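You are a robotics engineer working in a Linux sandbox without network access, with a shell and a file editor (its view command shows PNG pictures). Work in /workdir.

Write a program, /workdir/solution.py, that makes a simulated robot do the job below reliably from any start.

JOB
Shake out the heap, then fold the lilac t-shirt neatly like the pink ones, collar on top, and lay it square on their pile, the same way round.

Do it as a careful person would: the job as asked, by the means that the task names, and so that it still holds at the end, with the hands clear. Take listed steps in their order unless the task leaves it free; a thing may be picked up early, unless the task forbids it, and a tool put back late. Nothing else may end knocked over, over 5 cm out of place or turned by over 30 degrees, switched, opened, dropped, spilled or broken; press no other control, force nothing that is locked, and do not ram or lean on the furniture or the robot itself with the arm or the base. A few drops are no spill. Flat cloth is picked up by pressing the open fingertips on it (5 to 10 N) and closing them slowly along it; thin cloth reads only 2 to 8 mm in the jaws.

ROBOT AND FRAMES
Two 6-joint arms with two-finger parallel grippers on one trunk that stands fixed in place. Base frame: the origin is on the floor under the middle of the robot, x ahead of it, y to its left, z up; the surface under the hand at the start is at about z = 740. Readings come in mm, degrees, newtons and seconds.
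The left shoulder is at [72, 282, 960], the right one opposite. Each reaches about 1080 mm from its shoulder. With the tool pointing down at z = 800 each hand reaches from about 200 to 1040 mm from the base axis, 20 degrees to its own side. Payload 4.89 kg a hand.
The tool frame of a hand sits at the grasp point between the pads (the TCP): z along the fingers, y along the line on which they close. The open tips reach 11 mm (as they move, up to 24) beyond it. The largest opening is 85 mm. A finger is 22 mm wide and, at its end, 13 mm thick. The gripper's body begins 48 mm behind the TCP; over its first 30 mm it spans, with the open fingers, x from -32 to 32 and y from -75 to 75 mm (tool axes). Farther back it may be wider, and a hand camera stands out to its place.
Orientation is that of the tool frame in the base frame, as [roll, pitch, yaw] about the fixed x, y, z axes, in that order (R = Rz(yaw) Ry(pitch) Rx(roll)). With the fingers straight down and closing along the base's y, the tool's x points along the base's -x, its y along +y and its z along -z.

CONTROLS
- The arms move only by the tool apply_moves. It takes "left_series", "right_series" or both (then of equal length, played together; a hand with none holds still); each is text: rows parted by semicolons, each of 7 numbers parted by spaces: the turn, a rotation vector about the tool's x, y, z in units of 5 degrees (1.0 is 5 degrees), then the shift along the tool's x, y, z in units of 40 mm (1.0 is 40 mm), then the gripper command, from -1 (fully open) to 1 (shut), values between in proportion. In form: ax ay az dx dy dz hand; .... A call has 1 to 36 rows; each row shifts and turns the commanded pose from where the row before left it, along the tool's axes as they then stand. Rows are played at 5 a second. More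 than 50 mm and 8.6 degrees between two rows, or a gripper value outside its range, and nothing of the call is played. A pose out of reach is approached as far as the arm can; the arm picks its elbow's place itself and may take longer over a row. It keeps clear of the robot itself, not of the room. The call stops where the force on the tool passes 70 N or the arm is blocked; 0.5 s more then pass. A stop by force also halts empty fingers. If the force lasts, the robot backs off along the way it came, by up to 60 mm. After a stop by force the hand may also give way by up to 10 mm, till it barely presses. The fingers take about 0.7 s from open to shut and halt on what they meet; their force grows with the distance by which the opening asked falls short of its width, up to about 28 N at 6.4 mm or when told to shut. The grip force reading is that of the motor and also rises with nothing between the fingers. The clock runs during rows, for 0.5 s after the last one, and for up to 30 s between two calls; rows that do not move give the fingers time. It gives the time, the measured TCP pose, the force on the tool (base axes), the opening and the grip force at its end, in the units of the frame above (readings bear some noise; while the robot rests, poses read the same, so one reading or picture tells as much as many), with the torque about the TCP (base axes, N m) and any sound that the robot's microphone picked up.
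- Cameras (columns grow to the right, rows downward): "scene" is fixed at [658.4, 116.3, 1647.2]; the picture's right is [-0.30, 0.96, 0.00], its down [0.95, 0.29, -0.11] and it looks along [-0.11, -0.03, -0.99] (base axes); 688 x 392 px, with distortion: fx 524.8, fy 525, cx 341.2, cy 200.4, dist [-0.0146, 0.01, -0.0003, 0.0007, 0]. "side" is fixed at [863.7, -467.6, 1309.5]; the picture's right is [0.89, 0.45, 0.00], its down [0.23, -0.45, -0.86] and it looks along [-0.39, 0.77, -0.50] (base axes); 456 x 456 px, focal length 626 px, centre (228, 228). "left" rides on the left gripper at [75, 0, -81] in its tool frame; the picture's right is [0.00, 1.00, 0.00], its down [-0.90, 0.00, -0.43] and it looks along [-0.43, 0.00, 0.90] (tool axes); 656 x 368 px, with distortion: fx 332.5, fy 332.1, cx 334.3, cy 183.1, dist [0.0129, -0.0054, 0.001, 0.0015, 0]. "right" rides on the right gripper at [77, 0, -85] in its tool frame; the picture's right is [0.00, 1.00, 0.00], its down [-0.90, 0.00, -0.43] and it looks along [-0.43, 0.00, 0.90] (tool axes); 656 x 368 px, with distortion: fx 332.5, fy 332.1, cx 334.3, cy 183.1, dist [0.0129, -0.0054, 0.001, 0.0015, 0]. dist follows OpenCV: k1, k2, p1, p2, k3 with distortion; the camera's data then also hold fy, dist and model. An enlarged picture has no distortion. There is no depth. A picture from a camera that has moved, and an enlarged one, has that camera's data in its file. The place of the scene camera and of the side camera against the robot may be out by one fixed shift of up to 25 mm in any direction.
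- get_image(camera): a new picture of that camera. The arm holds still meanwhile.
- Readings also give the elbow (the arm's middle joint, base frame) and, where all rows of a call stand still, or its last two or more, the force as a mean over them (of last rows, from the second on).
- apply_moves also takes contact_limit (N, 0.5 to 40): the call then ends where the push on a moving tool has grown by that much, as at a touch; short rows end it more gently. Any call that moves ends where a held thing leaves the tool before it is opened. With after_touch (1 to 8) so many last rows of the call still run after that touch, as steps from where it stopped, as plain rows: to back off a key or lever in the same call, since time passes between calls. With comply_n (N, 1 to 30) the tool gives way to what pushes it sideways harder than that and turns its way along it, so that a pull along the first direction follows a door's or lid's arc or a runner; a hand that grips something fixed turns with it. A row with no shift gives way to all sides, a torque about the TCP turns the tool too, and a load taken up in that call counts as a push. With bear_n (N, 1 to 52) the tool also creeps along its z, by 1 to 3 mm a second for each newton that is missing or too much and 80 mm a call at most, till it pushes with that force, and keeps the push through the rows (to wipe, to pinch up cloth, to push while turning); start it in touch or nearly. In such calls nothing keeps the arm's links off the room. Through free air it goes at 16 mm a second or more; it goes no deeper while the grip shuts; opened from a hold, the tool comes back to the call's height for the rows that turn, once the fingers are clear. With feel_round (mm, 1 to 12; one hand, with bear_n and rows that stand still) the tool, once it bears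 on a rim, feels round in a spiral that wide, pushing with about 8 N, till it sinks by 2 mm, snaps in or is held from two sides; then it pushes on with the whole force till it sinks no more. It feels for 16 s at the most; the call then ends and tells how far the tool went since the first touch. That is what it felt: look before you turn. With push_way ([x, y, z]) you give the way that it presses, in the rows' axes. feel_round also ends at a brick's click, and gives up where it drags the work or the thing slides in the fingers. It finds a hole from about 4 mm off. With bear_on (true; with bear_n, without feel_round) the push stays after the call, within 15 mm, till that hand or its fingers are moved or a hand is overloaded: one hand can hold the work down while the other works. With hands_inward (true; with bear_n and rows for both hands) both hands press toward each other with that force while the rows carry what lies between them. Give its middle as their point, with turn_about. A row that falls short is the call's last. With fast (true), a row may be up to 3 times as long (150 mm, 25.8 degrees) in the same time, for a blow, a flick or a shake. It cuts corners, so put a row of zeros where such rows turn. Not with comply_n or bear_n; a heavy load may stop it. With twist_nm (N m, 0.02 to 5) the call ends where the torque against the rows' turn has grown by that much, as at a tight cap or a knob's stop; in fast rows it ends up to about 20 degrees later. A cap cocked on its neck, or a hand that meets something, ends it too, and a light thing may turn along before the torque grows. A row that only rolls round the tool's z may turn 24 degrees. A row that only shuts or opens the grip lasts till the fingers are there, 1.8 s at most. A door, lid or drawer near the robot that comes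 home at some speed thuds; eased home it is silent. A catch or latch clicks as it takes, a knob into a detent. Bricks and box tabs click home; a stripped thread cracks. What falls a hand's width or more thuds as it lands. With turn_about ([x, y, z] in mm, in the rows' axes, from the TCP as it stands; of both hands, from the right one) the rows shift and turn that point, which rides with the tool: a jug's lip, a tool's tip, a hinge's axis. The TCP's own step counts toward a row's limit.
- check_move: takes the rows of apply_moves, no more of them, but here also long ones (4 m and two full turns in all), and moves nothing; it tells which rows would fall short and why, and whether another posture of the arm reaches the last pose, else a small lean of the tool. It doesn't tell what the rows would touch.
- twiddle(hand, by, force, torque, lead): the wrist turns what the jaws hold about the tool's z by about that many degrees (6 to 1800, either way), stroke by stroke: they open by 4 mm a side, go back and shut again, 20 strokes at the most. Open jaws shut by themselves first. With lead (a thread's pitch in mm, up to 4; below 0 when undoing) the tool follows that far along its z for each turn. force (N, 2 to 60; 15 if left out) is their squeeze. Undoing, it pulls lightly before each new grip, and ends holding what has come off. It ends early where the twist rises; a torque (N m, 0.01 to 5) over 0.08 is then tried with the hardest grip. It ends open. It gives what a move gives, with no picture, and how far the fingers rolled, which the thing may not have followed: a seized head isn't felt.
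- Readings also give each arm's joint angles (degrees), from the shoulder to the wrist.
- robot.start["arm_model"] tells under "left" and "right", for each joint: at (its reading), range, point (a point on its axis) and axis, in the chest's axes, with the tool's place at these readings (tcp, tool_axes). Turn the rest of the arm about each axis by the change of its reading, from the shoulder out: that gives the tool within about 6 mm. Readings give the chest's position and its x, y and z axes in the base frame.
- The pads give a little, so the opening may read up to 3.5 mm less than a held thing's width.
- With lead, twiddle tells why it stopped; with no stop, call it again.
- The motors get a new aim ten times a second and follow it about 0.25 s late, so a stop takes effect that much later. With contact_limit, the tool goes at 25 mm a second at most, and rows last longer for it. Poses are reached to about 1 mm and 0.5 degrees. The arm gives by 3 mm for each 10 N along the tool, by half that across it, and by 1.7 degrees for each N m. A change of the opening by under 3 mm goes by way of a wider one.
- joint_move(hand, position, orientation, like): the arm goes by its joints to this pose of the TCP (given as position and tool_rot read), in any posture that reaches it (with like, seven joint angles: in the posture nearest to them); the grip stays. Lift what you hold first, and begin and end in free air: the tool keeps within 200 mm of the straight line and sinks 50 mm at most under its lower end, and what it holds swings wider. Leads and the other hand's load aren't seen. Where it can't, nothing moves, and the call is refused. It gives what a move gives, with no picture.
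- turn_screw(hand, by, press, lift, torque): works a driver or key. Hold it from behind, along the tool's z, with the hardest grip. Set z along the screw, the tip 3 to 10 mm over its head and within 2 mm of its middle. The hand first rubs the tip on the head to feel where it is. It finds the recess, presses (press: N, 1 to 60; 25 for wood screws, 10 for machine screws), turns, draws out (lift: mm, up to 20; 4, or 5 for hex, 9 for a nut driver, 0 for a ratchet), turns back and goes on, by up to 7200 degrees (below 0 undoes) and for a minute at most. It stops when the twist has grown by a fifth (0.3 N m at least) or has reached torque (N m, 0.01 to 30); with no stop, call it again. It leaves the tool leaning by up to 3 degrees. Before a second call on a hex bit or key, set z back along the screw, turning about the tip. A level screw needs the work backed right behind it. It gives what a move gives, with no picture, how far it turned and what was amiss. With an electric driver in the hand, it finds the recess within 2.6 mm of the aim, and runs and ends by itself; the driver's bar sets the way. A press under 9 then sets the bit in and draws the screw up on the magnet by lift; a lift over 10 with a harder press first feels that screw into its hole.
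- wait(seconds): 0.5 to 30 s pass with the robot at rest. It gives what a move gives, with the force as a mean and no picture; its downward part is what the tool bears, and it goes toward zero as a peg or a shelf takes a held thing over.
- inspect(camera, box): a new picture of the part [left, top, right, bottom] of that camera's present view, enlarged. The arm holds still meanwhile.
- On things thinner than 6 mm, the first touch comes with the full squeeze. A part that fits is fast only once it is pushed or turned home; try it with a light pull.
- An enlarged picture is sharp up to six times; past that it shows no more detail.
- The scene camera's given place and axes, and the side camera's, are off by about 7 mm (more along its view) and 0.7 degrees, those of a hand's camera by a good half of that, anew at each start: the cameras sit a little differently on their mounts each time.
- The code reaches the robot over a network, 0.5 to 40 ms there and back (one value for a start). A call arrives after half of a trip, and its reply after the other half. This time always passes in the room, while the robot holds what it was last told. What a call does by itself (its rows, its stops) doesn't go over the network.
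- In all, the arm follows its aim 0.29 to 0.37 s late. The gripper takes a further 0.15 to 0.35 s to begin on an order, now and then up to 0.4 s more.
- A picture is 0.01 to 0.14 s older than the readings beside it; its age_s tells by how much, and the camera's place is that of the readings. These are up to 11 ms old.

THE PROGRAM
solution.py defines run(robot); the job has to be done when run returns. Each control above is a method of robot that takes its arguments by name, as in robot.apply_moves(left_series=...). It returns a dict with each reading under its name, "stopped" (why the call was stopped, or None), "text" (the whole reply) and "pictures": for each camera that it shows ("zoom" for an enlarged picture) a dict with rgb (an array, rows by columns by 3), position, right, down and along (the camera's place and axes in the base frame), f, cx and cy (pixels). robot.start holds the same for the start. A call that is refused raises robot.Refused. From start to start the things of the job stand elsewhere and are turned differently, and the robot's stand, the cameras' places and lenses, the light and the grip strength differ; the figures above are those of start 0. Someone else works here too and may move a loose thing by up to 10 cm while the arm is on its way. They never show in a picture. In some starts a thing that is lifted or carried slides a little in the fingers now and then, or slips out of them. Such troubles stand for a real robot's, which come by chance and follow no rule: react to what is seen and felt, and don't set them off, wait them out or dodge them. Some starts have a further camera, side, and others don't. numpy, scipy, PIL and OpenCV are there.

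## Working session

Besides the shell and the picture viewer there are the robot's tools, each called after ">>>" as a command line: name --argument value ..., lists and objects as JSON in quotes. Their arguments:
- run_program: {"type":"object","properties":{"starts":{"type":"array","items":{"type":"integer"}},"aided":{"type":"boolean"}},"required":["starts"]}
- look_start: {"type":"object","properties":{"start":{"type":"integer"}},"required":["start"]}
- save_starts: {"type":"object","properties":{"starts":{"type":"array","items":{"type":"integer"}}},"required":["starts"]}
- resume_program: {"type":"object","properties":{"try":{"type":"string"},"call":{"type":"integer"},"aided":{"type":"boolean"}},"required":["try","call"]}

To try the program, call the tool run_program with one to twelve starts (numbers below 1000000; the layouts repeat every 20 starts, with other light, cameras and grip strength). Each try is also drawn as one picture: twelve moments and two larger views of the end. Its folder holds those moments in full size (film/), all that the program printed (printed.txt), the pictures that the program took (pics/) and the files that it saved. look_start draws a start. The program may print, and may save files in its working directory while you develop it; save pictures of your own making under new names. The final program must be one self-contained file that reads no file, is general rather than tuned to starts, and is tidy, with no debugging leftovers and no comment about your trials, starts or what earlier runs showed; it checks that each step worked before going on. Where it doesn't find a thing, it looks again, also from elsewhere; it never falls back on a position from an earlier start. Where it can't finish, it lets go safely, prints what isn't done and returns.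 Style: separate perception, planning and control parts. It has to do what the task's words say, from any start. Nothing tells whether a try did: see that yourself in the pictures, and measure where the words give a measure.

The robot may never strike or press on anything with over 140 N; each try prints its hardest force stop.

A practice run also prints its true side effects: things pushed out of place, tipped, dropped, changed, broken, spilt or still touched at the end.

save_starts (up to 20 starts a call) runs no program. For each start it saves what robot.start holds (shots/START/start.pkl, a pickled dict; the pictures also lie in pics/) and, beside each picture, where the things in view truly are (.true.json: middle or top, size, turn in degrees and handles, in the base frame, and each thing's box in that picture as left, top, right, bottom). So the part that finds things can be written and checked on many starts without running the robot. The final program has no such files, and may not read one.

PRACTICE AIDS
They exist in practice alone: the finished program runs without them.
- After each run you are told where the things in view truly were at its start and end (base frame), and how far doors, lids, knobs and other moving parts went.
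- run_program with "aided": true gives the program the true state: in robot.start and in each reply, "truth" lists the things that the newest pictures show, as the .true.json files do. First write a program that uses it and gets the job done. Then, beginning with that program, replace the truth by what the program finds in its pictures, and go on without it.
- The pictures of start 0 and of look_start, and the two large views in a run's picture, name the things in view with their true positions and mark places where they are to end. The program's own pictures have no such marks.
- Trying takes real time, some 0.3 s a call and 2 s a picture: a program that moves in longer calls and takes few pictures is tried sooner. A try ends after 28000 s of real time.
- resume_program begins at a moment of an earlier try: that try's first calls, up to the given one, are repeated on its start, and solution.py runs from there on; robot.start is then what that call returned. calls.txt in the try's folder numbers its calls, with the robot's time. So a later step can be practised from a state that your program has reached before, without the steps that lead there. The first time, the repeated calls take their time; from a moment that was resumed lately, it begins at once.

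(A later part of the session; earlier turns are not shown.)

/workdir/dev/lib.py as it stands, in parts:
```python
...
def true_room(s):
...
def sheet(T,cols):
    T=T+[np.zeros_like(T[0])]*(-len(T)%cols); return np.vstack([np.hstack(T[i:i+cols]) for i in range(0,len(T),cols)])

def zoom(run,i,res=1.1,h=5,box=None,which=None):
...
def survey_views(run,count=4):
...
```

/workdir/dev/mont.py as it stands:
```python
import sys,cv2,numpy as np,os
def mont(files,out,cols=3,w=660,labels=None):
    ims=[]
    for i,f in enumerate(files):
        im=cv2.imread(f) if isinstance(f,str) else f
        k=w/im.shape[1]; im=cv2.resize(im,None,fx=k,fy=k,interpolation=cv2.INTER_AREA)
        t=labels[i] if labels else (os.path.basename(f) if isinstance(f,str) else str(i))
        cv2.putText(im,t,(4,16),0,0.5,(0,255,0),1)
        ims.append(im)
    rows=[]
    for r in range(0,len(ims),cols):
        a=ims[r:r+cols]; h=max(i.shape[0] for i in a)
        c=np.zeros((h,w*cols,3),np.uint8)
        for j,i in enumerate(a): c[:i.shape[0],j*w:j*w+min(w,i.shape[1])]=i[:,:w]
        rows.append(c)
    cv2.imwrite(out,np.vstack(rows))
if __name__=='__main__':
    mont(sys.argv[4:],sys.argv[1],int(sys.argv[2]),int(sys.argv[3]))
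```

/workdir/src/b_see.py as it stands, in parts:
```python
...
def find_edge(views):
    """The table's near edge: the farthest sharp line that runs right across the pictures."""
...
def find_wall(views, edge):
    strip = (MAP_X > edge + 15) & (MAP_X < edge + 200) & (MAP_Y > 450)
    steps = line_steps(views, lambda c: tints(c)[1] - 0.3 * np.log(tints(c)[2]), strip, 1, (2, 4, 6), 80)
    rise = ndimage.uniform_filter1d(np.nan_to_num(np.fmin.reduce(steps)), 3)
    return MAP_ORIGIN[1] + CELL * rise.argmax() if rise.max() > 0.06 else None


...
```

```bash
cd /workdir && cat src/e_control.py src/f_job.py
```

```text
# --------------------------------------------------------------------------
# Control
# --------------------------------------------------------------------------

class Hands:
    """Plays planned ways on the robot and keeps its latest readings."""
    MAX_ROWS = 36

    def __init__(self, robot, planner):
        self.robot, self.planner, self.reading = robot, planner, robot.start
        self.asked = {side: 0.0 if self.opening(side) < 18 else self.opening(side) for side in HANDS}
        self.yaws = {side: planner.arms[side].bearing(robot.start[side + "_position"])
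                     + OUTWARD[side] * robot.start[side + "_joint angles"][6] for side in HANDS}
        self.balance = {}

    def opening(self, side):
        return min(float(self.reading[side + "_opening"]), FULL_OPENING)

    def force(self, side):
        return np.array(self.reading[side + "_ft_force"], float)

    def _frame(self, side):
        return (np.array(self.reading[side + "_position"], float),
                Rotation.from_euler("xyz", self.reading[side + "_tool_rot"], degrees=True))

    def pose(self, side):
        position, rotation = self._frame(side)
        yaw, lean = yaw_and_lean(rotation)
        yaw = self.yaws[side] + wrap(yaw - self.yaws[side])
        return Pose(position + TIP * rotation.apply(UP), yaw, lean, self.asked[side])

    def poses(self):
        return {side: self.pose(side) for side in HANDS}

    def _rows(self, side, poses):
        position, rotation = self._frame(side)
        rows = []
        for pose in poses:
            turned = pose.rotation()
            target = pose.tip - TIP * turned.apply(UP)
            turn = np.degrees((rotation.inv() * turned).as_rotvec()) / 5
            shift = rotation.inv().apply(target - position) / 40
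            grip = np.clip(1 - 2 * pose.opening / FULL_OPENING, -1, 1)
            rows.append(" ".join(f"{value:.4f}" for value in (*turn, *shift, grip)))
            position, rotation = target, turned
        return "; ".join(rows)

    def play(self, tracks, **options):
        """One pose a row for each hand; raises Trouble where the robot stops short."""
        for first in range(0, len(next(iter(tracks.values()))), self.MAX_ROWS):
            part = {side: poses[first:first + self.MAX_ROWS] for side, poses in tracks.items()}
            try:
                self.reading = self.robot.apply_moves(
                    **{side + "_series": self._rows(side, poses) for side, poses in part.items()}, **options)
            except self.robot.Refused as refusal:
                raise Trouble(f"a move was refused: {refusal}") from None
            for side, poses in part.items():
                self.asked[side] = poses[-1].opening
                self.yaws[side] = (self.planner.arms[side].bearing(self.reading[side + "_position"])
                                   + OUTWARD[side] * self.reading[side + "_joint angles"][6])
            if "contact_limit" in options:
                return
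            if self.reading["stopped"]:
                raise Trouble(f"a move stopped: {self.reading['stopped']}")
            if "bear_n" not in options and any(distance(self.pose(side).tip, poses[-1].tip) > 25
                                               for side, poses in part.items()):
                raise Trouble("a move fell short")

    @staticmethod
    def _tracks(ways, moving, step):
        """The ways cut into rows of at most step mm."""
        tracks = {side: [] for side in moving}
        for index in range(1, len(ways[moving[0]])):
            pairs = {side: ways[side][index - 1:index + 1] for side in moving}
            count = 1
            for a, b in pairs.values():
                turn = np.degrees((a.rotation().inv() * b.rotation()).magnitude())
                length = distance(a.tip, b.tip) + np.radians(distance(a.lean, b.lean)) * TIP
                count = max(count, int(np.ceil(max(length / step, turn / (20 if step > 44 else 7.5)) - 0.05)))
            for side, (a, b) in pairs.items():
                tracks[side] += [a.between(b, k / count) for k in range(1, count + 1)]
        return tracks

    def _in_reach(self, tracks):
        """Asks the robot whether it would get through the rows."""
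        stride = len(next(iter(tracks.values()))) // self.MAX_ROWS + 1
        try:
            reply = self.robot.check_move(**{side + "_series": self._rows(side, poses[::-stride][::-1])
                                             for side, poses in tracks.items()})
        except self.robot.Refused:
            return True
        return all(float(gap) < 12 for gap in re.findall(r"short by ([\d.]+) mm", reply["text"]))

    def move(self, goals, step=90.0):
        """Takes hands through their lists of goals, in rows of at most step mm."""
        for caution in (0.0, 25.0, 50.0):
            self.planner.caution = caution
            ways, _ = self.planner.plan(self.poses(), goals)
            self.planner.caution = 0.0
            tracks = self._tracks(ways, list(goals), step)
            if self.planner.rate(ways, list(goals)) <= self.planner.LIMIT and self._in_reach(tracks):
                return self.play(tracks, **({"fast": True} if step > 44 else {}))
        raise Unreachable("there is no clear way for the arms")

    def holds(self, side):
        return self.asked[side] == 0 and self.opening(side) > 0.8

    def check_hold(self, sides):
        for side in sides:
            if not self.holds(side):
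                raise Trouble(f"the {side} hand has no hold of the shirt")

    def carry(self, goals, step=80.0):
        self.move(goals, step)
        self.check_hold(goals)

    def pinch(self, poses, force, slides):
        """From above the poses: presses the open fingertips on the cloth and shuts them along it."""
        self.move({side: [pose.raised(3)] for side, pose in poses.items()}, step=30)
        now = self.poses()
        self.play({side: [replace(now[side], tip=now[side].tip + share * np.r_[slides[side], 0],
                                  opening=(1 - share) * now[side].opening)
                          for share in (0, 0, 0, 0, 0, 0.33, 0.67, 1, 1, 1)] for side in poses}, bear_n=force)
        self.check_hold(poses)

    def shake(self, sides, stroke):
        now = self.poses()
        self.play({side: [replace(now[side], tip=now[side].tip + share * np.asarray(stroke))
                          for share in (1, 1, 0, 0, 1, 1, 0, 0)] for side in sides}, fast=True)
        self.check_hold(sides)

    def stretch(self, widest, pull):
        """Draws the hands apart till the cloth between them is taut."""
        now = self.poses()
        apart = unit(now["left"].tip - now["right"].tip)
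        steps = np.arange(6.0, (widest - width_of(now)) / 2, 6.0)
        if len(steps):
            self.play({side: [replace(now[side], tip=now[side].tip + OUTWARD[side] * step * apart) for step in steps]
                       for side in HANDS}, contact_limit=pull)
            self.check_hold(HANDS)

    def release(self, sides, opening=45.0):
        self.play({side: [replace(self.pose(side), opening=opening)] for side in sides})

    def look(self, side):
        reply = self.robot.get_image(camera=side)
        picture = reply["pictures"][side]
        view = View(picture, finger_mask(picture, self.reading, side))
        if side not in self.balance:
            self.balance[side] = colour_balance(view)
        return replace(view, balance=self.balance[side])


# --------------------------------------------------------------------------
# The job
# --------------------------------------------------------------------------

def folded_pattern(sides):
    """The rim of the shirt with these sides folded in."""
    corner = NECK + (SHOULDER - NECK) * (FOLD_LINE - NECK[1]) / (SHOULDER[1] - NECK[1])
    flat = [[NAPE, NECK, SHOULDER], [ARMPIT + [45, 0], HEM, HEM_MIDDLE]]
    folded = [[NAPE, NECK, corner], [corner, np.array([HEM[0], FOLD_LINE]), HEM_MIDDLE]]
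    parts = [Pattern.along(part, [side]) for side in SIDES for part in (folded if side in sides else flat)]
    left, right = parts[0] + parts[1], parts[2] + parts[3]
    return left + right


BUNDLE = Pattern.along([np.array(p) for p in ((5.0, 0.0), (5.0, FOLD_LINE), (BUNDLE_LENGTH, FOLD_LINE), (BUNDLE_LENGTH, 0.0))])


@dataclass
class Lay:
    """What is known of how the shirt was last laid down."""
    kind: str = "heap"
    ends: dict = field(default_factory=dict)
    face_up: bool = False
    by_corner: bool = False


class Job:
    MAX_ROUNDS = 16

    def __init__(self, robot):
        self.room = Room()
        self.planner = Planner(robot.start, self.room)
        self.hands = Hands(robot, self.planner)
        self.lane = None
        self.lay = Lay()
        self.misses = 0

    # Looking

    def look_from(self, **poses):
        now = self.hands.poses()
        self.hands.move({side: [replace(now[side], tip=at(now[side].tip, max(now[side].tip[2] - TABLE_Z, 150)), freedom="any"),
                                replace(pose, opening=FULL_OPENING, freedom="none")] for side, pose in poses.items()}, step=120)
        return [self.hands.look(side) for side in poses]

    def survey(self):
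        room = self.room
        views = self.look_from(left=Pose(at((490, 280), 440), 0.0, np.array([-20.0, 0])),
                               right=Pose(at((540, -20), 390), 0.0, np.array([-30.0, 0])))
        room.edge = find_edge(views)
        room.wall = find_wall(views, room.edge)
        views += self.look_from(left=Pose(at((room.edge + 150, room.wall - 270), 460), 0.0),
                                right=Pose(at((room.edge + 130, room.wall - 900), 420), 0.0))
        room.basket = find_basket(views, room)
        room.pile = find_pile(views[3:]) or self.look_at_pile(places(pink_patch(views[3:])[0]).mean(0))
        self.lane = choose_lane(room)

    def look_at_pile(self, guess):
        for _ in range(3):
            views = self.look_from(right=Pose(at(guess - [100, 0], 420), 0.0))
            pile = find_pile(views)
            if pile:
                return pile
            guess = places(pink_patch(views)[0]).mean(0)

    def overview(self, height=6.0):
        middle = self.lane.point(200, 0)[1]
        x = max(self.room.edge + 80, 420)
        views = self.look_from(**{side: Pose(at((x, middle + 135 * OUTWARD[side]), 490), 0.0,
                                             np.array([-3.0, 0])) for side in HANDS})
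        return Silhouette(views, height)

    # Taking hold

    def rest_pose(self, side):
        y = self.room.wall - 260 if side == "left" else -420
        return Pose(at((self.room.edge + 20, y), 440), 20 * OUTWARD[side], opening=FULL_OPENING)

    def take(self, choices, afterwards):
        """Pinches the cloth at the best of the choices; returns the hands' poses and that choice."""
        idle = {side: self.rest_pose(side) for side in HANDS}
        poses, grips = self.planner.choose_grips(choices, idle, afterwards)
        self.hands.move({side: [poses[side].raised(150, freedom="any"), poses[side].raised(60)] if side in poses
                         else [idle[side]] * 2 for side in HANDS}, step=110)
        slides = {side: self.slide(pose, grips[side]) for side, pose in poses.items()}
        self.misses += 1
        self.hands.pinch(poses, max(grip.force for grip in grips.values()) + min(self.misses - 1, 2), slides)
        self.misses = 0
        return {side: self.hands.pose(side) for side in poses}, grips

    @staticmethod
    def slide(pose, grip):
        """The hand follows half of the closing inwards, so that the inner finger does not drag the cloth."""
        line = direction(pose.yaw + 90)
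        return line * (line @ direction(grip.closing)) * 0.4 * grip.opening

    def tip_grip(self, shape, tip):
        inward = shape.inward(tip)
        xy = tip + (15 + 8 * self.misses) * inward
        return Grip(xy, heading(inward), 90.0, self.room.surface(xy))

    def put_down(self, sides, kind, **known):
        self.lay = Lay(kind, {side: self.hands.pose(side).tip[:2] for side in sides}, **known)
        self.hands.release(sides)

    # Spreading the shirt

    def hang_by_one(self, shape, tip, by_corner):
        """Shakes the shirt out by one place, so that a corner drops lowest, and trails it over the table."""
        def ways(poses):
            return [eased(part, self.planner.arms) for part in hang_by_one(poses["left"], self.room)]
        poses, _ = self.take([{"left": self.tip_grip(shape, tip)}], lambda poses, _: joined(*ways(poses)))
        up, down = ways(poses)
        self.hands.carry(up, 100)
        self.hands.shake(["left"], [0, 0, -90])
        self.hands.carry(down, 70)
        self.put_down(["left"], "one", by_corner=by_corner)

    def hang_by_two(self, shape, tips, face_up=None, drop=355.0, maybe_hem=False):
        """Shakes the shirt out by two places. Where its face is known, they are its left and right top."""
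        grips = [self.tip_grip(shape, tip) for tip in tips]

        def lands_face_up(chosen):
            return face_up is not None and face_up == (chosen["left"] is grips[0])

        def up(poses):
            return eased(hang_by_two(poses, self.lane, drop), self.planner.arms)

        def down(poses, chosen):
            return eased(trail_crosswise(poses, self.room, drop) if lands_face_up(chosen)
                         else trail_lengthwise(poses, self.lane, self.room, drop), self.planner.arms)
        poses, chosen = self.take([dict(zip(HANDS, order)) for order in (grips, grips[::-1])],
                                  lambda poses, chosen: joined(up(poses), down(ends_of(up(poses)), chosen)))
        self.hands.carry(up(poses), 100)
        self.hands.stretch(540, 2.5)
        if maybe_hem and 265 < width_of(self.hands.poses()) < 345:
            self.hands.carry(hang_by_hem(self.hands.poses(), self.lane, False), 100)
            return self.lay_in_lane()
        self.hands.shake(HANDS, [0, 0, -70])
        self.hands.carry(down(self.hands.poses(), chosen), 70)
        self.put_down(HANDS, "two", face_up=lands_face_up(chosen))

    def hang_by_hem(self, shape, frame, face_up):
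        """Takes the hem's corners, each with the hand that brings the face down, and lays the shirt in the lane."""
        grips = []
        for side in SIDES:
            corner = shape.extreme(mirrored([1, 1], side) @ frame.axes(), frame.world(mirrored(HEM, side)), 45)
            xy = corner + mirrored(HEM_GRIP - HEM - 4 * self.misses, side) @ frame.axes()
            grips.append(Grip(xy, frame.angle - 90 * side, 45.0, self.room.surface(xy)))

        def way(poses, _):
            up = hang_by_hem(poses, self.lane)
            return joined(up, trail_by_hem(ends_of(up), self.lane))
        poses, _ = self.take([dict(zip(HANDS, grips[::-1] if face_up else grips))], way)
        self.hands.carry(hang_by_hem(poses, self.lane), 100)
        self.hands.stretch(335, 2.0)
        self.lay_in_lane()

    def lay_in_lane(self):
        self.hands.shake(HANDS, [0, 0, -50])
        self.hands.carry(trail_by_hem(self.hands.poses(), self.lane), 60)
        self.put_down(HANDS, "hem")

    def spread(self):
        """Works on the shirt till it lies flat on its face in the lane; returns its outline and frame."""
        for _ in range(self.MAX_ROUNDS):
            try:
                shape = self.overview()
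                if self.lay.kind == "hem" and area(shape.flower) < 1500:
                    frame = shape.fit_near(BODY, self.lane)
                    if shape.match(BODY, frame, 14) > 0.7 and shape.match(TOP_END, frame, 14) > 0.6:
                        return shape, frame
                self.lift_again(shape)
            except Trouble as trouble:
                print(f"Trying again: {trouble}.")
                self.let_go()
        raise Trouble("the shirt could not be spread flat")

    def lift_again(self, shape):
        for lift, *details in self.lifts(shape):
            try:
                return lift(shape, *details)
            except Unreachable:
                if any(self.hands.holds(side) for side in HANDS):
                    raise
        raise Trouble("the arms cannot get at the shirt")

    def lifts(self, shape):
        """The ways to lift the shirt next, by the landmarks in sight, the most promising first."""
        lay = self.lay
        if self.misses < 3:
            frame, sureness = find_hem(shape)
            if lay.kind == "hem" and sureness < 0.76:
                frame = shape.fit_near(HEM_END, self.lane)
                sureness = shape.match(HEM_END, frame, 20)
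            if sureness > 0.72:
                face_up = lay.face_up or shows_print(shape, frame)
                if lay.kind != "hem":
                    yield self.hang_by_hem, frame, face_up
                tops = [shape.extreme(mirrored([-1, 0.6], side) @ frame.axes()) for side in SIDES]
                yield self.hang_by_two, tops, face_up, 410.0 if lay.kind == "hem" else 355.0
            frame, side, sureness = find_sleeve(shape)
            if sureness > 0.7:
                cuffs = find_cuffs(shape, frame, side)
                if len(cuffs) == 2:
                    yield self.hang_by_two, cuffs[::side], area(shape.flower) > 300
                yield self.hang_by_one, cuffs[0], True
            if lay.kind == "two":
                yield self.hang_by_two, find_free_edge(shape, lay.ends), None, 355.0, True
            if lay.kind == "one":
                top = lay.ends["left"]
                tail = shape.rim[np.linalg.norm(shape.rim - top, axis=1).argmax()]
                if lay.by_corner and distance(top, tail) > 380:
                    yield self.hang_by_two, [shape.extreme(top - shape.middle, top, 50), tail]
                yield self.hang_by_one, tail, True
        for tip in self.outliers(shape):
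            yield self.hang_by_one, tip, lay.kind in ("two", "hem")

    def outliers(self, shape):
        """The shirt's corners, those first that stick out most and have room round them."""
        tips, fullness = shape.tips()
        scores = np.linalg.norm(tips - shape.middle, axis=1) - 300 * fullness + 2 * np.minimum(self.room.free(tips), 50)
        for place in self.lay.ends.values():
            scores -= 150 * (np.linalg.norm(tips - place, axis=1) < 80)
        return list(tips[np.argsort(-scores)])

    # Folding

    def fold(self, moves, landing):
        """Each move is a grip and the place to which the cloth that it holds is turned over."""
        def way(poses, chosen):
            return {side: fold_arc(poses[side], grip.xy, end, landing)
                    for side in HANDS for grip, end in moves if grip is chosen[side]}
        grips = [grip for grip, _ in moves]
        ways = way(*self.take([dict(zip(HANDS, order)) for order in (grips, grips[::-1])], way))
        self.hands.carry(ways, 40)
        self.put_down(HANDS, "fold")
        now = self.hands.poses()
        onward = {side: np.r_[unit((ways[side][-1].tip - ways[side][0].tip)[:2]), 0] for side in HANDS}
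        self.hands.move({side: [replace(now[side], tip=now[side].tip + 45 * onward[side], freedom="any")] for side in HANDS}, 30)

    def fold_side(self, shape, frame, side, landing):
        moves = []
        hem = 400 + shape.reach(frame.point(400, 135 * side), direction(frame.angle))
        for along, opening in ((125, 40), (hem - 24, 34)):
            edge = 100 + shape.reach(frame.point(along, 100 * side), direction(frame.angle + 90 * side))
            grip = Grip(frame.point(along, side * (edge + 6 - opening / 2)), frame.angle - 90 * side, 30.0, opening=opening)
            moves.append((grip, frame.point(along, side * (2 * FOLD_LINE - (edge + 6 - opening)))))
        self.fold(moves, landing)

    def fold_in_half(self, shape, frame):
        moves = []
        for side in SIDES:
            edge = 380 + shape.reach(frame.point(380, 72 * side), direction(frame.angle))
            grip = Grip(frame.point(edge - 17, 72 * side), frame.angle + 180, 30.0, 4.0, 46.0, 8.0)
            moves.append((grip, frame.point(2 * BUNDLE_LENGTH + 10 - (edge - 40), 72 * side)))
        self.fold(moves, 26)

    def place(self, shape, frame):
        edge = 150 + shape.reach(frame.point(150, 0), direction(frame.angle))
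        grip = Grip(frame.point(edge - 18, 0), frame.angle + 180, 0.0, 14.0, 60.0, 10.0, 12.0)
        bite = 35.0
        poses, _ = self.take([{"right": grip}], lambda poses, _: joined(*lay_on_pile(poses["right"], frame, self.room.pile, bite)))
        up, down = lay_on_pile(poses["right"], frame, self.room.pile, bite)
        self.hands.carry(up, 60)
        self.hands.carry(down, 40)
        self.put_down(["right"], "pile")
        now = self.hands.pose("right")
        back = -np.r_[direction(self.room.pile.angle), 0]
        self.hands.move({"right": [replace(now, tip=now.tip + 60 * back + 25 * UP, freedom="any")]}, 30)

    def let_go(self):
        """Lowers whatever the hands hold onto the table and opens them."""
        sides = [side for side in HANDS if self.hands.holds(side)]
        now = self.hands.poses()
        try:
            if any(now[side].tip[2] > TABLE_Z + 90 for side in sides):
                spots = {side: self.lane.point(200, 150 * OUTWARD[side] * (len(sides) - 1)) for side in sides}
                self.hands.move({side: [held(now[side], spots[side], max(now[side].tip[2] - TABLE_Z - 100, 150)),
                                        held(now[side], spots[side], 70)] if side in sides
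                                 else [now[side].raised(30, freedom="any"), self.rest_pose(side)] for side in HANDS})
        except Trouble:
            pass
        self.hands.release(HANDS)
        if self.misses == 0:
            self.lay = Lay()

    def run(self):
        self.survey()
        shape, frame = self.spread()
        self.fold_side(shape, frame, 1, 14)
        shape = self.overview()
        frame = shape.fit_near(folded_pattern([1]), frame)
        self.fold_side(shape, frame, -1, 18)
        shape = self.overview(10)
        frame = shape.fit_near(folded_pattern(SIDES), frame)
        self.fold_in_half(shape, frame)
        shape = self.overview(18)
        frame = shape.fit_near(BUNDLE, frame)
        self.place(shape, frame)
        self.overview(50)


def run(robot):
    Job(robot).run()
```

```bash
cd /workdir && cat dev/wrap.py dev/debug.py dev/lib.py dev/seq.py dev/zoom.py dev/mock.py dev/mockall.sh; cat tmp/t6.py; ls runs | tail -30; ls runs/010_start3
```

```text
def _traced(cls,name,show=None):
    f=getattr(cls,name)
    def g(self,*a,**k):
        log('>>',name,*([show(*a,**k)] if show else []))
        try: return f(self,*a,**k)
        except Trouble as e:
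            log('!!',name,type(e).__name__,e); raise
    setattr(cls,name,g)
for _m in ('survey','hang_by_one','hang_by_two','hang_by_hem','lay_in_lane','fold_side','fold_in_half','place','let_go'):
    if hasattr(Job,_m): _traced(Job,_m)
_views=[]; _J=[]
_look=Hands.look
def look(self,side,*a,**k):
    v=_look(self,side,*a,**k); _views.append(v); return v
Hands.look=look
_ov=Job.overview
def overview(self,*a,**k):
    try:
        s=_ov(self,*a,**k); log('area %.0f flower %.0f cut %s'%(s.area,area(s.flower),s.cut_off)); return s
    finally:
        dump_views('ov',_views[-2:],room=self.room.__dict__ | {k:(v.__dict__ if v is not None else None) for k,v in self.room.__dict__.items() if k in('pile','basket')},lane=self.lane.__dict__,lay=self.lay.__dict__); _views.clear()
Job.overview=overview
_pinch=Hands.pinch
def pinch(self,poses,*a,**k):
    log('PINCH',{s:(rnd(p.tip),round(p.yaw),rnd(p.lean),round(p.opening)) for s,p in poses.items()}); return _pinch(self,poses,*a,**k)
Hands.pinch=pinch
def snap(rb):
    for cam in ('side',) if 'side' in rb.start['pictures'] else ('scene',):
        rb.get_image(camera=cam)
    log('snap',rb.n)
_carry=Hands.carry
def carry(self,*a,**k):
    try: return _carry(self,*a,**k)
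    finally: snap(self.robot)
Hands.carry=carry
Job.MAX_ROUNDS=11
def run(robot):
    rb=Spy(robot)
    try:
        J=Job(rb); J.run(); log('DONE'); print('done t=%.0f'%rb.clock)
    except Exception as e:
        log('END',traceback.format_exc()); print('ended t=%.0f'%rb.clock,type(e).__name__,e)

# ---- development only ----
import time, pickle, traceback
_T0=time.time(); _N=[0]
def log(*a):
    with open('log.txt','a') as f: print('[%4.0f]'%(time.time()-_T0),*a,file=f)
def rnd(a): return np.round(np.asarray(a,float)).astype(int).tolist()
class Spy:
    def __init__(s,r): s.r=r; s.truth=None; s.start=r.start; s.Refused=r.Refused; s.n=0; s.clock=r.start['clock']
    def __getattr__(s,name):
        fn=getattr(s.r,name)
        def call(**kw):
            t=time.time()
            try: L=fn(**kw)
            except s.r.Refused as e: log('REFUSED',name,e); raise
            s.n+=1
            if name=='apply_moves':
                k=[v for a,v in kw.items() if a.endswith('series')][0].count(';')+1
                extra=[l for l in L['text'].split('\n') if not l.startswith(('clock','left_','right_','chest','left joints','right joints'))]
                log('#%d t=%.1f (+%.1f, %.0fs) %d rows'%(s.n,L['clock'],L['clock']-s.clock,time.time()-t,k),{a:v for a,v in kw.items() if not a.endswith('series')} or '',
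                    *['| %s %s f%s o%.1f g%.0f'%(h[0].upper(),rnd(L[h+'_position']),rnd(L[h+'_ft_force']),L[h+'_opening'],L[h+'_grasp_force']) for h in HANDS if h+'_series' in kw],*extra)
                s.clock=L['clock']
            if L.get('truth'): s.truth=L['truth']
            return L
        return call
def dump(name,obj):
    _N[0]+=1
    with open('%02d_%s.pkl'%(_N[0],name),'wb') as f: pickle.dump(obj,f)
    log('dump %02d_%s'%(_N[0],name))
def dump_views(name,views,**more):
    dump(name,dict(views=[(v.picture,np.packbits(v.hidden),v.balance) for v in views],**more))
import glob,pickle,sys,os
for _f in sorted(glob.glob('/workdir/src/*.py')): exec(compile(open(_f).read(),_f,'exec'))
sys.path.insert(0,'/workdir/dev')
from mont import mont
def loadv(f):
    d=pickle.load(open(f,'rb'))
    if 'views' in d:
        d['views']=[View(p,np.unpackbits(h)[:p['rgb'].shape[0]*p['rgb'].shape[1]].reshape(p['rgb'].shape[:2])>0,b) for p,h,b in d['views']]
    return d
def mosaic(views,h=0):
    acc=np.zeros(MAP_X.shape+(3,),np.float32); n=np.zeros(MAP_X.shape,bool)
    for v in views:
        c,s=v.from_above(h); m=s&~n; acc[m]=c[m]; n|=s
    return np.clip(acc[...,::-1],0,255).astype(np.uint8).copy()
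def px(xy,k=1): 
    c=cells(xy); return tuple(int(round(v*k)) for v in (c[1],c[0]))
def drawbox(im,b,col):
    if b is None: return
    P=[b.point(a*b.length/2,c*b.width/2) for a,c in((1,1),(1,-1),(-1,-1),(-1,1))]
    cv2.polylines(im,[np.array([px(p) for p in P])],True,col,1); cv2.line(im,px(b.centre),px(b.point(100,0)),col,1)
def outline(im,m,col):
    cs,_=cv2.findContours(m.astype(np.uint8),cv2.RETR_LIST,cv2.CHAIN_APPROX_NONE); cv2.drawContours(im,cs,-1,col,1)
def show(im,x0=200,x1=1300,y0=-700,y1=800):
    a,b=cells([x0,y0]).astype(int),cells([x1,y1]).astype(int)
    return im[max(a[0],0):b[0],max(a[1],0):b[1]][::-1,::-1].copy()
def loadpng(f,balance=None):
    import json
    j=json.load(open(f[:-4]+'.json')); p={k:(np.array(v,float) if isinstance(v,list) else v) for k,v in j.items()}
    p['rgb']=cv2.imread(f)[...,::-1].copy()
    dark=cv2.dilate((p['rgb'].max(-1)<40).astype(np.uint8),np.ones((9,9),np.uint8))>0
    v=View(p,dark&False); v.balance=colour_balance(v) if balance is None else balance
    return v
def fine(view,x0,x1,y0,y1,h=5,res=0.7,grid=50):
    xs=np.arange(x1,x0,-res); ys=np.arange(y1,y0,-res); X,Y=np.meshgrid(xs,ys,indexing='ij')
    u,v=project(view.picture,np.dstack([X,Y,np.full(X.shape,TABLE_Z+h)]))
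    im=cv2.remap(view.picture['rgb'],u.astype(np.float32),v.astype(np.float32),cv2.INTER_CUBIC)[...,::-1].copy()
    if grid:
        for gx in range(int(np.ceil(x0/grid))*grid,int(x1),grid):
            for gy in range(int(np.ceil(y0/grid))*grid,int(y1),grid):
                cv2.circle(im,(int((y1-gy)/res),int((x1-gx)/res)),1,(0,255,0),-1)
            cv2.putText(im,str(gx),(0,int((x1-gx)/res)),0,0.35,(0,255,0),1)
        for gy in range(int(np.ceil(y0/grid))*grid,int(y1),grid): cv2.putText(im,str(gy),(int((y1-gy)/res),10),0,0.35,(0,255,0),1)
    return im
def drawpat(im,pat,fr,col):
    if fr is None: return
    for p in fr.world(pat.points): cv2.circle(im,px(p),1,col,-1)
import json
def true_room(s):
    things={}
    for f in glob.glob(f'/workdir/shots/{s}/pics/*.true.json'):
        for t in json.load(open(f))['things']: things[(t['name'],t.get('centre',[0,0,0])[2]>760)]=t
    p=things[('folded pink t-shirt',True)]; b=things.get(('white laundry basket',True)); h=[t for k,t in things.items() if 'lilac' in k[0]][0]
    edge=round((h['centre'][0]-232)/50)*50; wall=h['centre'][1]+490
    f=f'/workdir/runs/006_start{s}/01_room.pkl'; r=None
    if os.path.exists(f) and os.path.getsize(f): r=pickle.load(open(f,'rb')); edge,wall=r[:2]
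    basket=Box(np.array(b['centre'][:2]),b['yaw'],300,230,100) if b else (Box(**r[3]) if r else Box(np.array([edge+400,wall-170.]),0,300,230,100))
    return Room(edge,wall,Box(np.array(p['centre'][:2]),p['yaw']+90,250,225,41),basket)

import re
def room_of(d):
    r=d['room']; return Room(r['edge'],r['wall'],*(Box(**{k:v for k,v in r[n].items()}) if r[n] else None for n in('pile','basket')))
def steps(run):
    """per overview dump: following actions and pinches"""
    out={}; cur=None
    for l in open(f'{run}/log.txt'):
        m=re.search(r'dump (\d+_\w+)',l)
        if m: cur=out.setdefault(m.group(1),dict(act=[],pin=[]))
        elif cur is not None:
            m=re.search(r'(>>|!!) (\w+)',l)
            if m and m.group(2)!='improve': cur['act'].append(('!' if m.group(1)=='!!' else '')+m.group(2).replace('hang_by_','').replace('lay_by_','').replace('lay_',''))
            if 'PINCH' in l: cur['pin']+= [(h,int(a),int(b),int(y)) for h,a,b,y in re.findall(r"'(l|r)\w+': \(\[(-?\d+), (-?\d+), \d+\], (-?\d+)",l)]
    return out
def tiles(run,k=0.75,only=None):
    T=[]; S=steps(run)
    for i,(name,st) in enumerate(S.items()):
        if only and i+1 not in only: continue
        d=loadv(f'{run}/{name}.pkl')
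        if not d.get('views'): continue
        room=room_of(d); im=mosaic(d['views'],4); lane=Frame(**d['lane'])
        for p in lane.world(WHOLE.points[::3]): cv2.circle(im,px(p),0,(0,255,0),-1)
        for h,x,y,yaw in st['pin']:
            v=20*direction(yaw+90); cv2.line(im,px(np.array([x,y])-v),px(np.array([x,y])+v),(0,0,255) if h=='r' else (255,255,0),2)
        t=show(im,room.edge-50,room.edge+610,room.wall-930,room.wall-90); t=cv2.resize(t,(int(420*k),int(330*k)),interpolation=cv2.INTER_AREA if k<1 else cv2.INTER_CUBIC)
        cv2.putText(t,run.split('start')[1]+':'+name[:2]+' '+' '.join(st['act']),(3,12),0,0.42,(0,255,255),1); T.append(t)
    return T
def sheet(T,cols):
    T=T+[np.zeros_like(T[0])]*(-len(T)%cols); return np.vstack([np.hstack(T[i:i+cols]) for i in range(0,len(T),cols)])

def zoom(run,i,res=1.1,h=5,box=None,which=None):
    d=loadv(glob.glob(f'{run}/{i:02d}_*.pkl')[0]); room=room_of(d); lane=Frame(**d['lane']); c=lane.point(230,0)
    if box=='pile': c=room.pile.centre; r=(190,190)
    elif box is None: r=(290,300)
    else: r=box
    vs=d['views']; 
    def seen(v): return v.from_above(h)[1][int(cells(c)[0])-100:int(cells(c)[0])+100,max(int(cells(c)[1])-120,0):int(cells(c)[1])+120].mean()
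    v=max(vs,key=seen) if which is None else vs[which]
    im=fine(v,c[0]-r[0],c[0]+r[0],c[1]-r[1],c[1]+r[1],h,res,50).astype(np.float32)
    im=np.clip(im*min(2.0,135/im.mean()),0,255).astype(np.uint8)
    cv2.putText(im,run.split('start')[1]+':%d'%i,(30,30),0,0.6,(0,255,255),2)
    return im[:int(2*r[0]/res),:int(2*r[1]/res)].copy()

def survey_views(run,count=4):
    fs=[f for f in sorted(glob.glob(f'{run}/pics/*.png')) if not os.path.basename(f).startswith('000') and ('left' in f or 'right' in f)][:count]
    V=[]; bal={}; _ref=loadv('runs/009_start7/01_ov.pkl')['views']
    for f in fs:
        side='left' if 'left' in f else 'right'; v=loadpng(f); v.hidden=_ref[side=='right'].hidden
        if side not in bal: bal[side]=colour_balance(v)
        v.balance=bal[side]; V.append(v)
    return V
exec(open('dev/lib.py').read())
if 1:
    b=sys.argv[1]; k=float(os.environ.get('K',0.7)); cols=int(os.environ.get('C',5)); T=[]
    for s in sys.argv[2:]:
        s,_,o=s.partition(':'); t=tiles(f'runs/{b}_start{s}',k,[int(x) for x in o.split(',')] if o else None)
        T+=t+([np.zeros_like(t[0])]*(-len(t)%cols) if not o and t else [])
    cv2.imwrite('tmp/seq.png',sheet(T,cols))
exec(open('dev/lib.py').read())
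if 1:
    b=sys.argv[1]; T=[]
    for s in sys.argv[2:]:
        s,_,o=s.partition(':'); T+=[zoom(f'runs/{b}_start{s}',int(i),float(os.environ.get('R',1.2)),float(os.environ.get('H',5)),os.environ.get('B')) for i in o.split(',')]
    cv2.imwrite('tmp/zoom.png',sheet(T,int(os.environ.get('C',3))))
exec(open('dev/lib.py').read())
import time,traceback,copy
class Fake:
    class Refused(Exception): pass
    def __init__(s,n):
        s.start=pickle.load(open(f'shots/{n}/start.pkl','rb')); s.r={k:v for k,v in s.start.items() if k!='pictures'}; s.t=0
        s.arms={h:Arm(h,s.start) for h in HANDS}; s.yaw={h:0. for h in HANDS}
    def check_move(s,**k): return {'text':'every row is in reach'}
    def apply_moves(s,left_series=None,right_series=None,fast=False,**k):
        r=dict(s.r)
        for h,ser in (('left',left_series),('right',right_series)):
            if not ser: continue
            p=np.array(r[h+'_position'],float); R=Rotation.from_euler('xyz',r[h+'_tool_rot'],degrees=True)
            rows=[np.array(x.split(),float) for x in ser.split(';')]; assert len(rows)<=36
            for v in rows:
                m=3 if fast else 1
                assert np.linalg.norm(v[:3])*5<=8.6*m and np.linalg.norm(v[3:6])*40<=50*m,(v,fast)
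                p=p+R.apply(v[3:6]*40); R=R*Rotation.from_rotvec(np.radians(v[:3]*5))
                s.yaw[h]+=wrap(yaw_and_lean(R)[0]-s.yaw[h])
            if 'bear_n' in k: p=p+R.apply([0,0,5])
            r[h+'_position']=p; r[h+'_tool_rot']=R.as_euler('xyz',degrees=True); r[h+'_opening']=max((1-v[6])*42.5,2.5)
            j=list(r[h+'_joint angles']); j[6]=OUTWARD[h]*(s.yaw[h]-s.arms[h].bearing(p)); r[h+'_joint angles']=j
        s.t+=0.5+0.2*len(rows)+(2 if 'bear_n' in k else 0)+(1 if len(rows)==1 else 0); r['stopped']=None; s.r=r; return r
class FV:
    def __init__(s,poly,flower=None):
        s.im=np.zeros(MAP_X.shape+(3,),np.float32)+[180,150,105]; s.im=s.im.astype(np.float32)
        cv2.fillPoly(s.im,[np.array([px(p) for p in poly])],(150,125,190))
        if flower is not None: cv2.circle(s.im,px(flower),24,(220,220,215),-1)
    def from_above(s,h): return s.im,np.ones(MAP_X.shape,bool)
def full(half): half=np.array(half,float); return np.vstack([half,half[::-1]*[1,-1]])
FLAT=[NAPE,NECK,SHOULDER,CUFF_TOP,CUFF_LOW,ARMPIT,HEM]; FOLD=[NAPE,NECK,(19,104),(465,104)]
def trial(n,seed):
    rng=np.random.default_rng(seed); rb=Fake(n); J=Job(rb); room=true_room(n); J.room.__dict__.update(room.__dict__); J.lane=choose_lane(room)
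    J.survey=lambda:None; J.hands.look=lambda side:None
    st={'last':None,'up':rng.random()<0.5,'redo':rng.random()<0.4}; logs=[]
    def wrapm(name):
        f=getattr(J,name)
        def g(*a,**k):
            try: out=f(*a,**k)
            except Trouble as e:
                fr=traceback.extract_tb(e.__traceback__); logs.append(f'FAIL {name}@{fr[1].lineno}'+('(held)' if any(J.hands.holds(h) for h in HANDS) else '')); out=None
                if name.startswith('hang'): raise
                J.hands.asked={h:45. for h in HANDS}
            else: logs.append(name.replace('hang_by_','').replace('fold_','')+('X' if J.lay.face_up else ''))
            st['last']=name; st[name]=st.get(name,0)+1; return out
        setattr(J,name,g)
    for m in ('hang_by_one','hang_by_two','hang_by_hem','fold_side','fold_in_half','place'): wrapm(m)
    ov=J.overview
    def overview(h=6):
        try: ov(h)
        except AttributeError: pass
        for sd in HANDS:
            p=J.hands.pose(sd)
            if distance(p.lean,[-3,0])>5 and 'lean' not in st: st['lean']=1; logs.append('ovlean%s'%np.round(p.lean))
        L=J.lane; last=st['last']; g=J.lay.ends; fl=None
        jit=Frame(L.centre+rng.uniform(-8,8,2),L.angle+rng.uniform(-2,2)) if 'jit' not in st else st['jit']
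        if last is None or not g: poly=[np.array([room.edge+230,room.wall-490])+direction(a)*rng.uniform(80,135) for a in range(0,360,30)]
        elif last=='hang_by_one':
            top=np.array([room.edge+290,room.wall-690]); F=Frame(g['left'],heading(top-g['left'])); D=distance(top,g['left'])-30
            poly=F.world([(-15,-12),(-15,12),(D-120,110),(D,rng.uniform(-80,80)),(D-100,-110)])
        elif last=='hang_by_two' and st['hang_by_two']==1:
            P=np.array([(420,350),(475,365),(515,315),(560,275),(613,260),(678,177),(745,51),(652,-2),(626,22),(500,-115),(430,-135),(445,100)],float)-[430,110]
            poly=P*[1,rng.choice([-1,1])]+(g['left']+g['right'])/2; fl=(g['left']+g['right'])/2+[110,0] if st['up'] else None
        elif last=='hang_by_two' and J.lay.face_up:
            H=Frame(np.array([room.edge+215,room.pile.centre[1]+260]),CROSSWISE); F=Frame(H.point(-465,0),H.angle); poly=F.world(full([(170,150),(200,200),(230,174),HEM]))
        elif last=='hang_by_two':
            F=Frame(L.point(350-465,-20),L.angle); poly=F.world(full([(130,240),(190,208),ARMPIT,HEM])); fl=F.point(170,0) if rng.random()<0.3 else None
        elif last=='hang_by_hem':
            T=[NAPE,NECK,SHOULDER,(80,210),(190,210),ARMPIT,HEM]
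            if st['redo']: st['redo']=False; poly=jit.world(full([(60,0),(60,55),(120,150),(200,200),(230,174),HEM])); fl=jit.point(190,0) if rng.random()<0.5 else None
            else: poly=jit.world(full(T)); st['jit']=jit
        elif last=='fold_side': poly=jit.world(np.vstack([FOLD,np.array([NAPE,NECK,SHOULDER,(80,210),(190,210),ARMPIT,HEM] if st['fold_side']==1 else FOLD,float)[::-1]*[1,-1]]))
        else: poly=jit.world(full([(5,104),(238,104)]))
        return Silhouette([FV(poly,fl)])
    J.overview=overview
    t=time.time()
    try: J.run()
    except SystemError: pass
    except Trouble as e: logs.append('TROUBLE '+str(e))
    print(n,'e%d lane %d,%d,%.0f'%(room.edge,J.lane.centre[0]-room.edge,J.lane.centre[1],J.lane.angle),'t=%.0f cpu %.0f'%(rb.t,time.time()-t),*logs,flush=True)
if __name__=='__main__':
    for n in map(int,sys.argv[2:]): trial(n,n+100*int(sys.argv[1]))
cd /workdir; export OMP_NUM_THREADS=1 OPENBLAS_NUM_THREADS=1
python3 dev/mock.py ${1:-0} 0 1 2 3 4 5 6 7 8 9 > tmp/o1 2>&1 & python3 dev/mock.py ${1:-0} 10 11 12 13 14 15 16 17 18 19 > tmp/o2 2>&1; wait; cat tmp/o1 tmp/o2 | cut -c1-330
exec(open('dev/lib.py').read())
def stitch(view,shape):
    sh=Silhouette([view]); rim=ndimage.gaussian_filter1d(sh.rim,5,axis=0,mode='wrap')
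    t=np.roll(rim,-4,0)-np.roll(rim,4,0); n=np.c_[-t[:,1],t[:,0]]; n/=np.linalg.norm(n,axis=1,keepdims=True)
    if sample(sh.gap,rim+5*n).mean()>0: n=-n
    off=np.arange(0,30.); P=rim[:,None]+off[None,:,None]*n[:,None]
    u,v=project(view.picture,np.dstack([P,np.full(P.shape[:2],TABLE_Z+6)]))
    g=np.log(cv2.remap(view.picture['rgb'].astype(np.float32).mean(-1),u.astype(np.float32),v.astype(np.float32),cv2.INTER_CUBIC)+4)
    g=ndimage.gaussian_filter1d(g,5,axis=0,mode='wrap'); g=ndimage.gaussian_filter1d(g,0.7,axis=1)
    k=4; dip=np.minimum(g[:,:-2*k],g[:,2*k:])-g[:,k:-k]
    r=dip[:,9-k:19-k].max(1); r[np.abs(sample(shape.gap,rim))>12]=np.nan
    return rim,r
T=[]
for a in sys.argv[1:]:
    b,s,o=a.split(':')
    for i in o.split(','):
        d=loadv(f'runs/{b}_start{s}/{int(i):02d}_ov.pkl'); shape=Silhouette(d['views']); room=room_of(d)
        im=mosaic(d['views'],6); R=[stitch(v,shape) for v in d['views']]
        for (rim,r),w in zip(R,(6,12)):
            for p,q in zip(rim,r):
                if np.isfinite(q):
                    nn=np.array([sample(shape.slopes[k],p[None],0)[0] for k in(0,1)])
                    c=(0,0,255) if q>0.04 else (0,255,255) if q>0.022 else (0,160,0) if q>0.012 else (60,60,60)
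                    cv2.circle(im,px(p+w*nn),1,c,-1)
        t=show(im,room.edge-50,room.edge+550,room.wall-870,room.wall-130); cv2.putText(t,f'{b}:{s}:{i}',(3,12),0,0.45,(255,255,255),1); T.append(cv2.resize(t,(370,300)))
cv2.imwrite('tmp/z.png',sheet(T,4))
006_start7
006_start9
007_start7
008_start0
008_start1
008_start2
009_start0
009_start1
009_start10
009_start13
009_start14
009_start17
009_start2
009_start4
009_start5
009_start6
009_start7
009_start9
010_start0
010_start1
010_start11
010_start14
010_start17
010_start2
010_start3
010_start4
010_start5
010_start6
010_start7
010_start9
01_ov.pkl
02_ov.pkl
03_ov.pkl
04_ov.pkl
05_ov.pkl
06_ov.pkl
07_ov.pkl
08_ov.pkl
09_ov.pkl
10_ov.pkl
calls.txt
film
film.png
log.txt
pics
printed.txt
solution.py
```

View /workdir/start0/pics/000_scene.png

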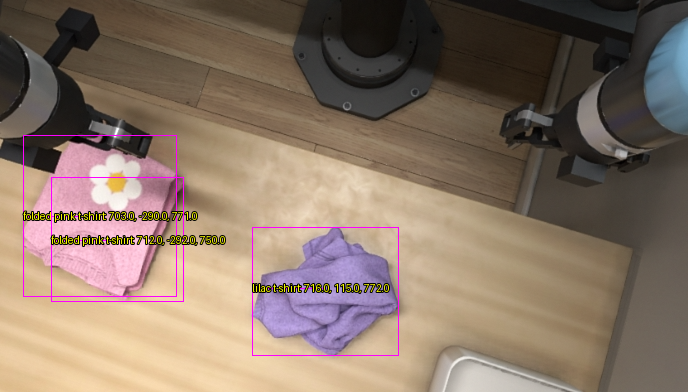

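```bash
cd /workdir && for s in 0 6; do tail -12 runs/010_start$s/log.txt; done; for s in 3 7 11 14 4 9 17; do echo $s $(ls runs/010_start$s/*.pkl | wc -l) $(grep -o '>> [a-z_]*' runs/010_start$s/log.txt | sed 's/>> //; s/hang_by_//' | tr '\n' ' '); done
```

```text
               ~~~~~^^
  File "solution.py", line 1339, in run
    self.survey()
    ~~~~~~~~~~~^^
  File "solution.py", line 1392, in g
    try: return f(self,*a,**k)
                ~^^^^^^^^^^^^^
  File "solution.py", line 1102, in survey
    views += self.look_from(left=Pose(at((room.edge + 150, room.wall - 270), 460), 0.0),
                                                           ~~~~~~~~~~^~~~~
TypeError: unsupported operand type(s) for -: 'NoneType' and 'int'

               ~~~~~^^
  File "solution.py", line 1339, in run
    self.survey()
    ~~~~~~~~~~~^^
  File "solution.py", line 1392, in g
    try: return f(self,*a,**k)
                ~^^^^^^^^^^^^^
  File "solution.py", line 1102, in survey
    views += self.look_from(left=Pose(at((room.edge + 150, room.wall - 270), 460), 0.0),
                                                           ~~~~~~~~~~^~~~~
TypeError: unsupported operand type(s) for -: 'NoneType' and 'int'

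3 10 survey one one two two hem lay_in_lane fold_side fold_side fold_in_half place
7 14 survey one one two two one two two one two two hem lay_in_lane fold_side fold_side fold_in_half place
11 13 survey one one two two lay_in_lane two two one two two hem lay_in_lane fold_side fold_side fold_in_half place
14 12 survey one one two two hem lay_in_lane two hem lay_in_lane fold_side fold_side fold_in_half place
4 10 survey one one two two hem lay_in_lane two hem lay_in_lane fold_side fold_side fold_in_half
9 11 survey one one two let_go two two let_go one one two hem lay_in_lane fold_side fold_side
17 10 survey one one two two lay_in_lane two hem lay_in_lane two hem lay_in_lane fold_side fold_side
```

```bash
cd /workdir && R=1.6 C=5 python3 dev/zoom.py 010 3:6,7,8,9,10 && python3 - <<'E'
import cv2
print(cv2.imread('/workdir/tmp/zoom.png').shape)
E
```

```text
(362, 1875, 3)
```

View /workdir/tmp/zoom.png

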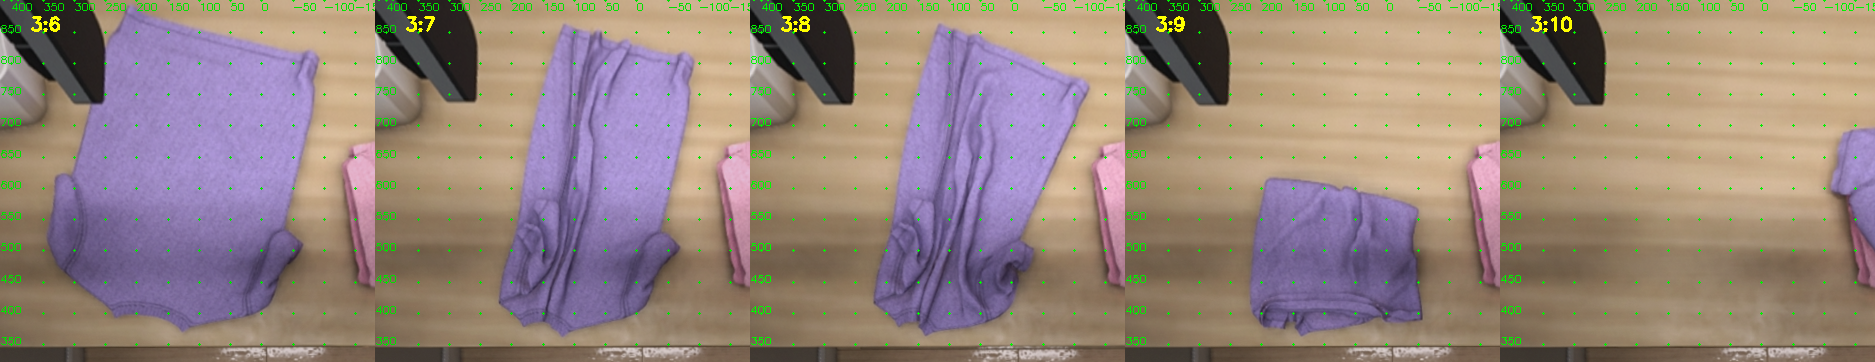

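```bash
cd /workdir && cat > tmp/t7.py <<'E'
exec(open('dev/lib.py').read())
T=[]
for s in (0,6,3):
    V=survey_views(f'runs/010_start{s}',2); e=find_edge(V); print(s,e,find_wall(V,e),true_room(s).wall)
    T.append(cv2.resize(V[0].picture['rgb'][...,::-1],(492,276)))
cv2.imwrite('tmp/z.png',sheet(T,3))
E
python3 tmp/t7.py; K=0.7 C=6 python3 dev/seq.py 010 1 2 5
```

```text
0 499.0 None 583.0
6 449.0 588.0 585.0
3 347.0 634.0 621.0
```

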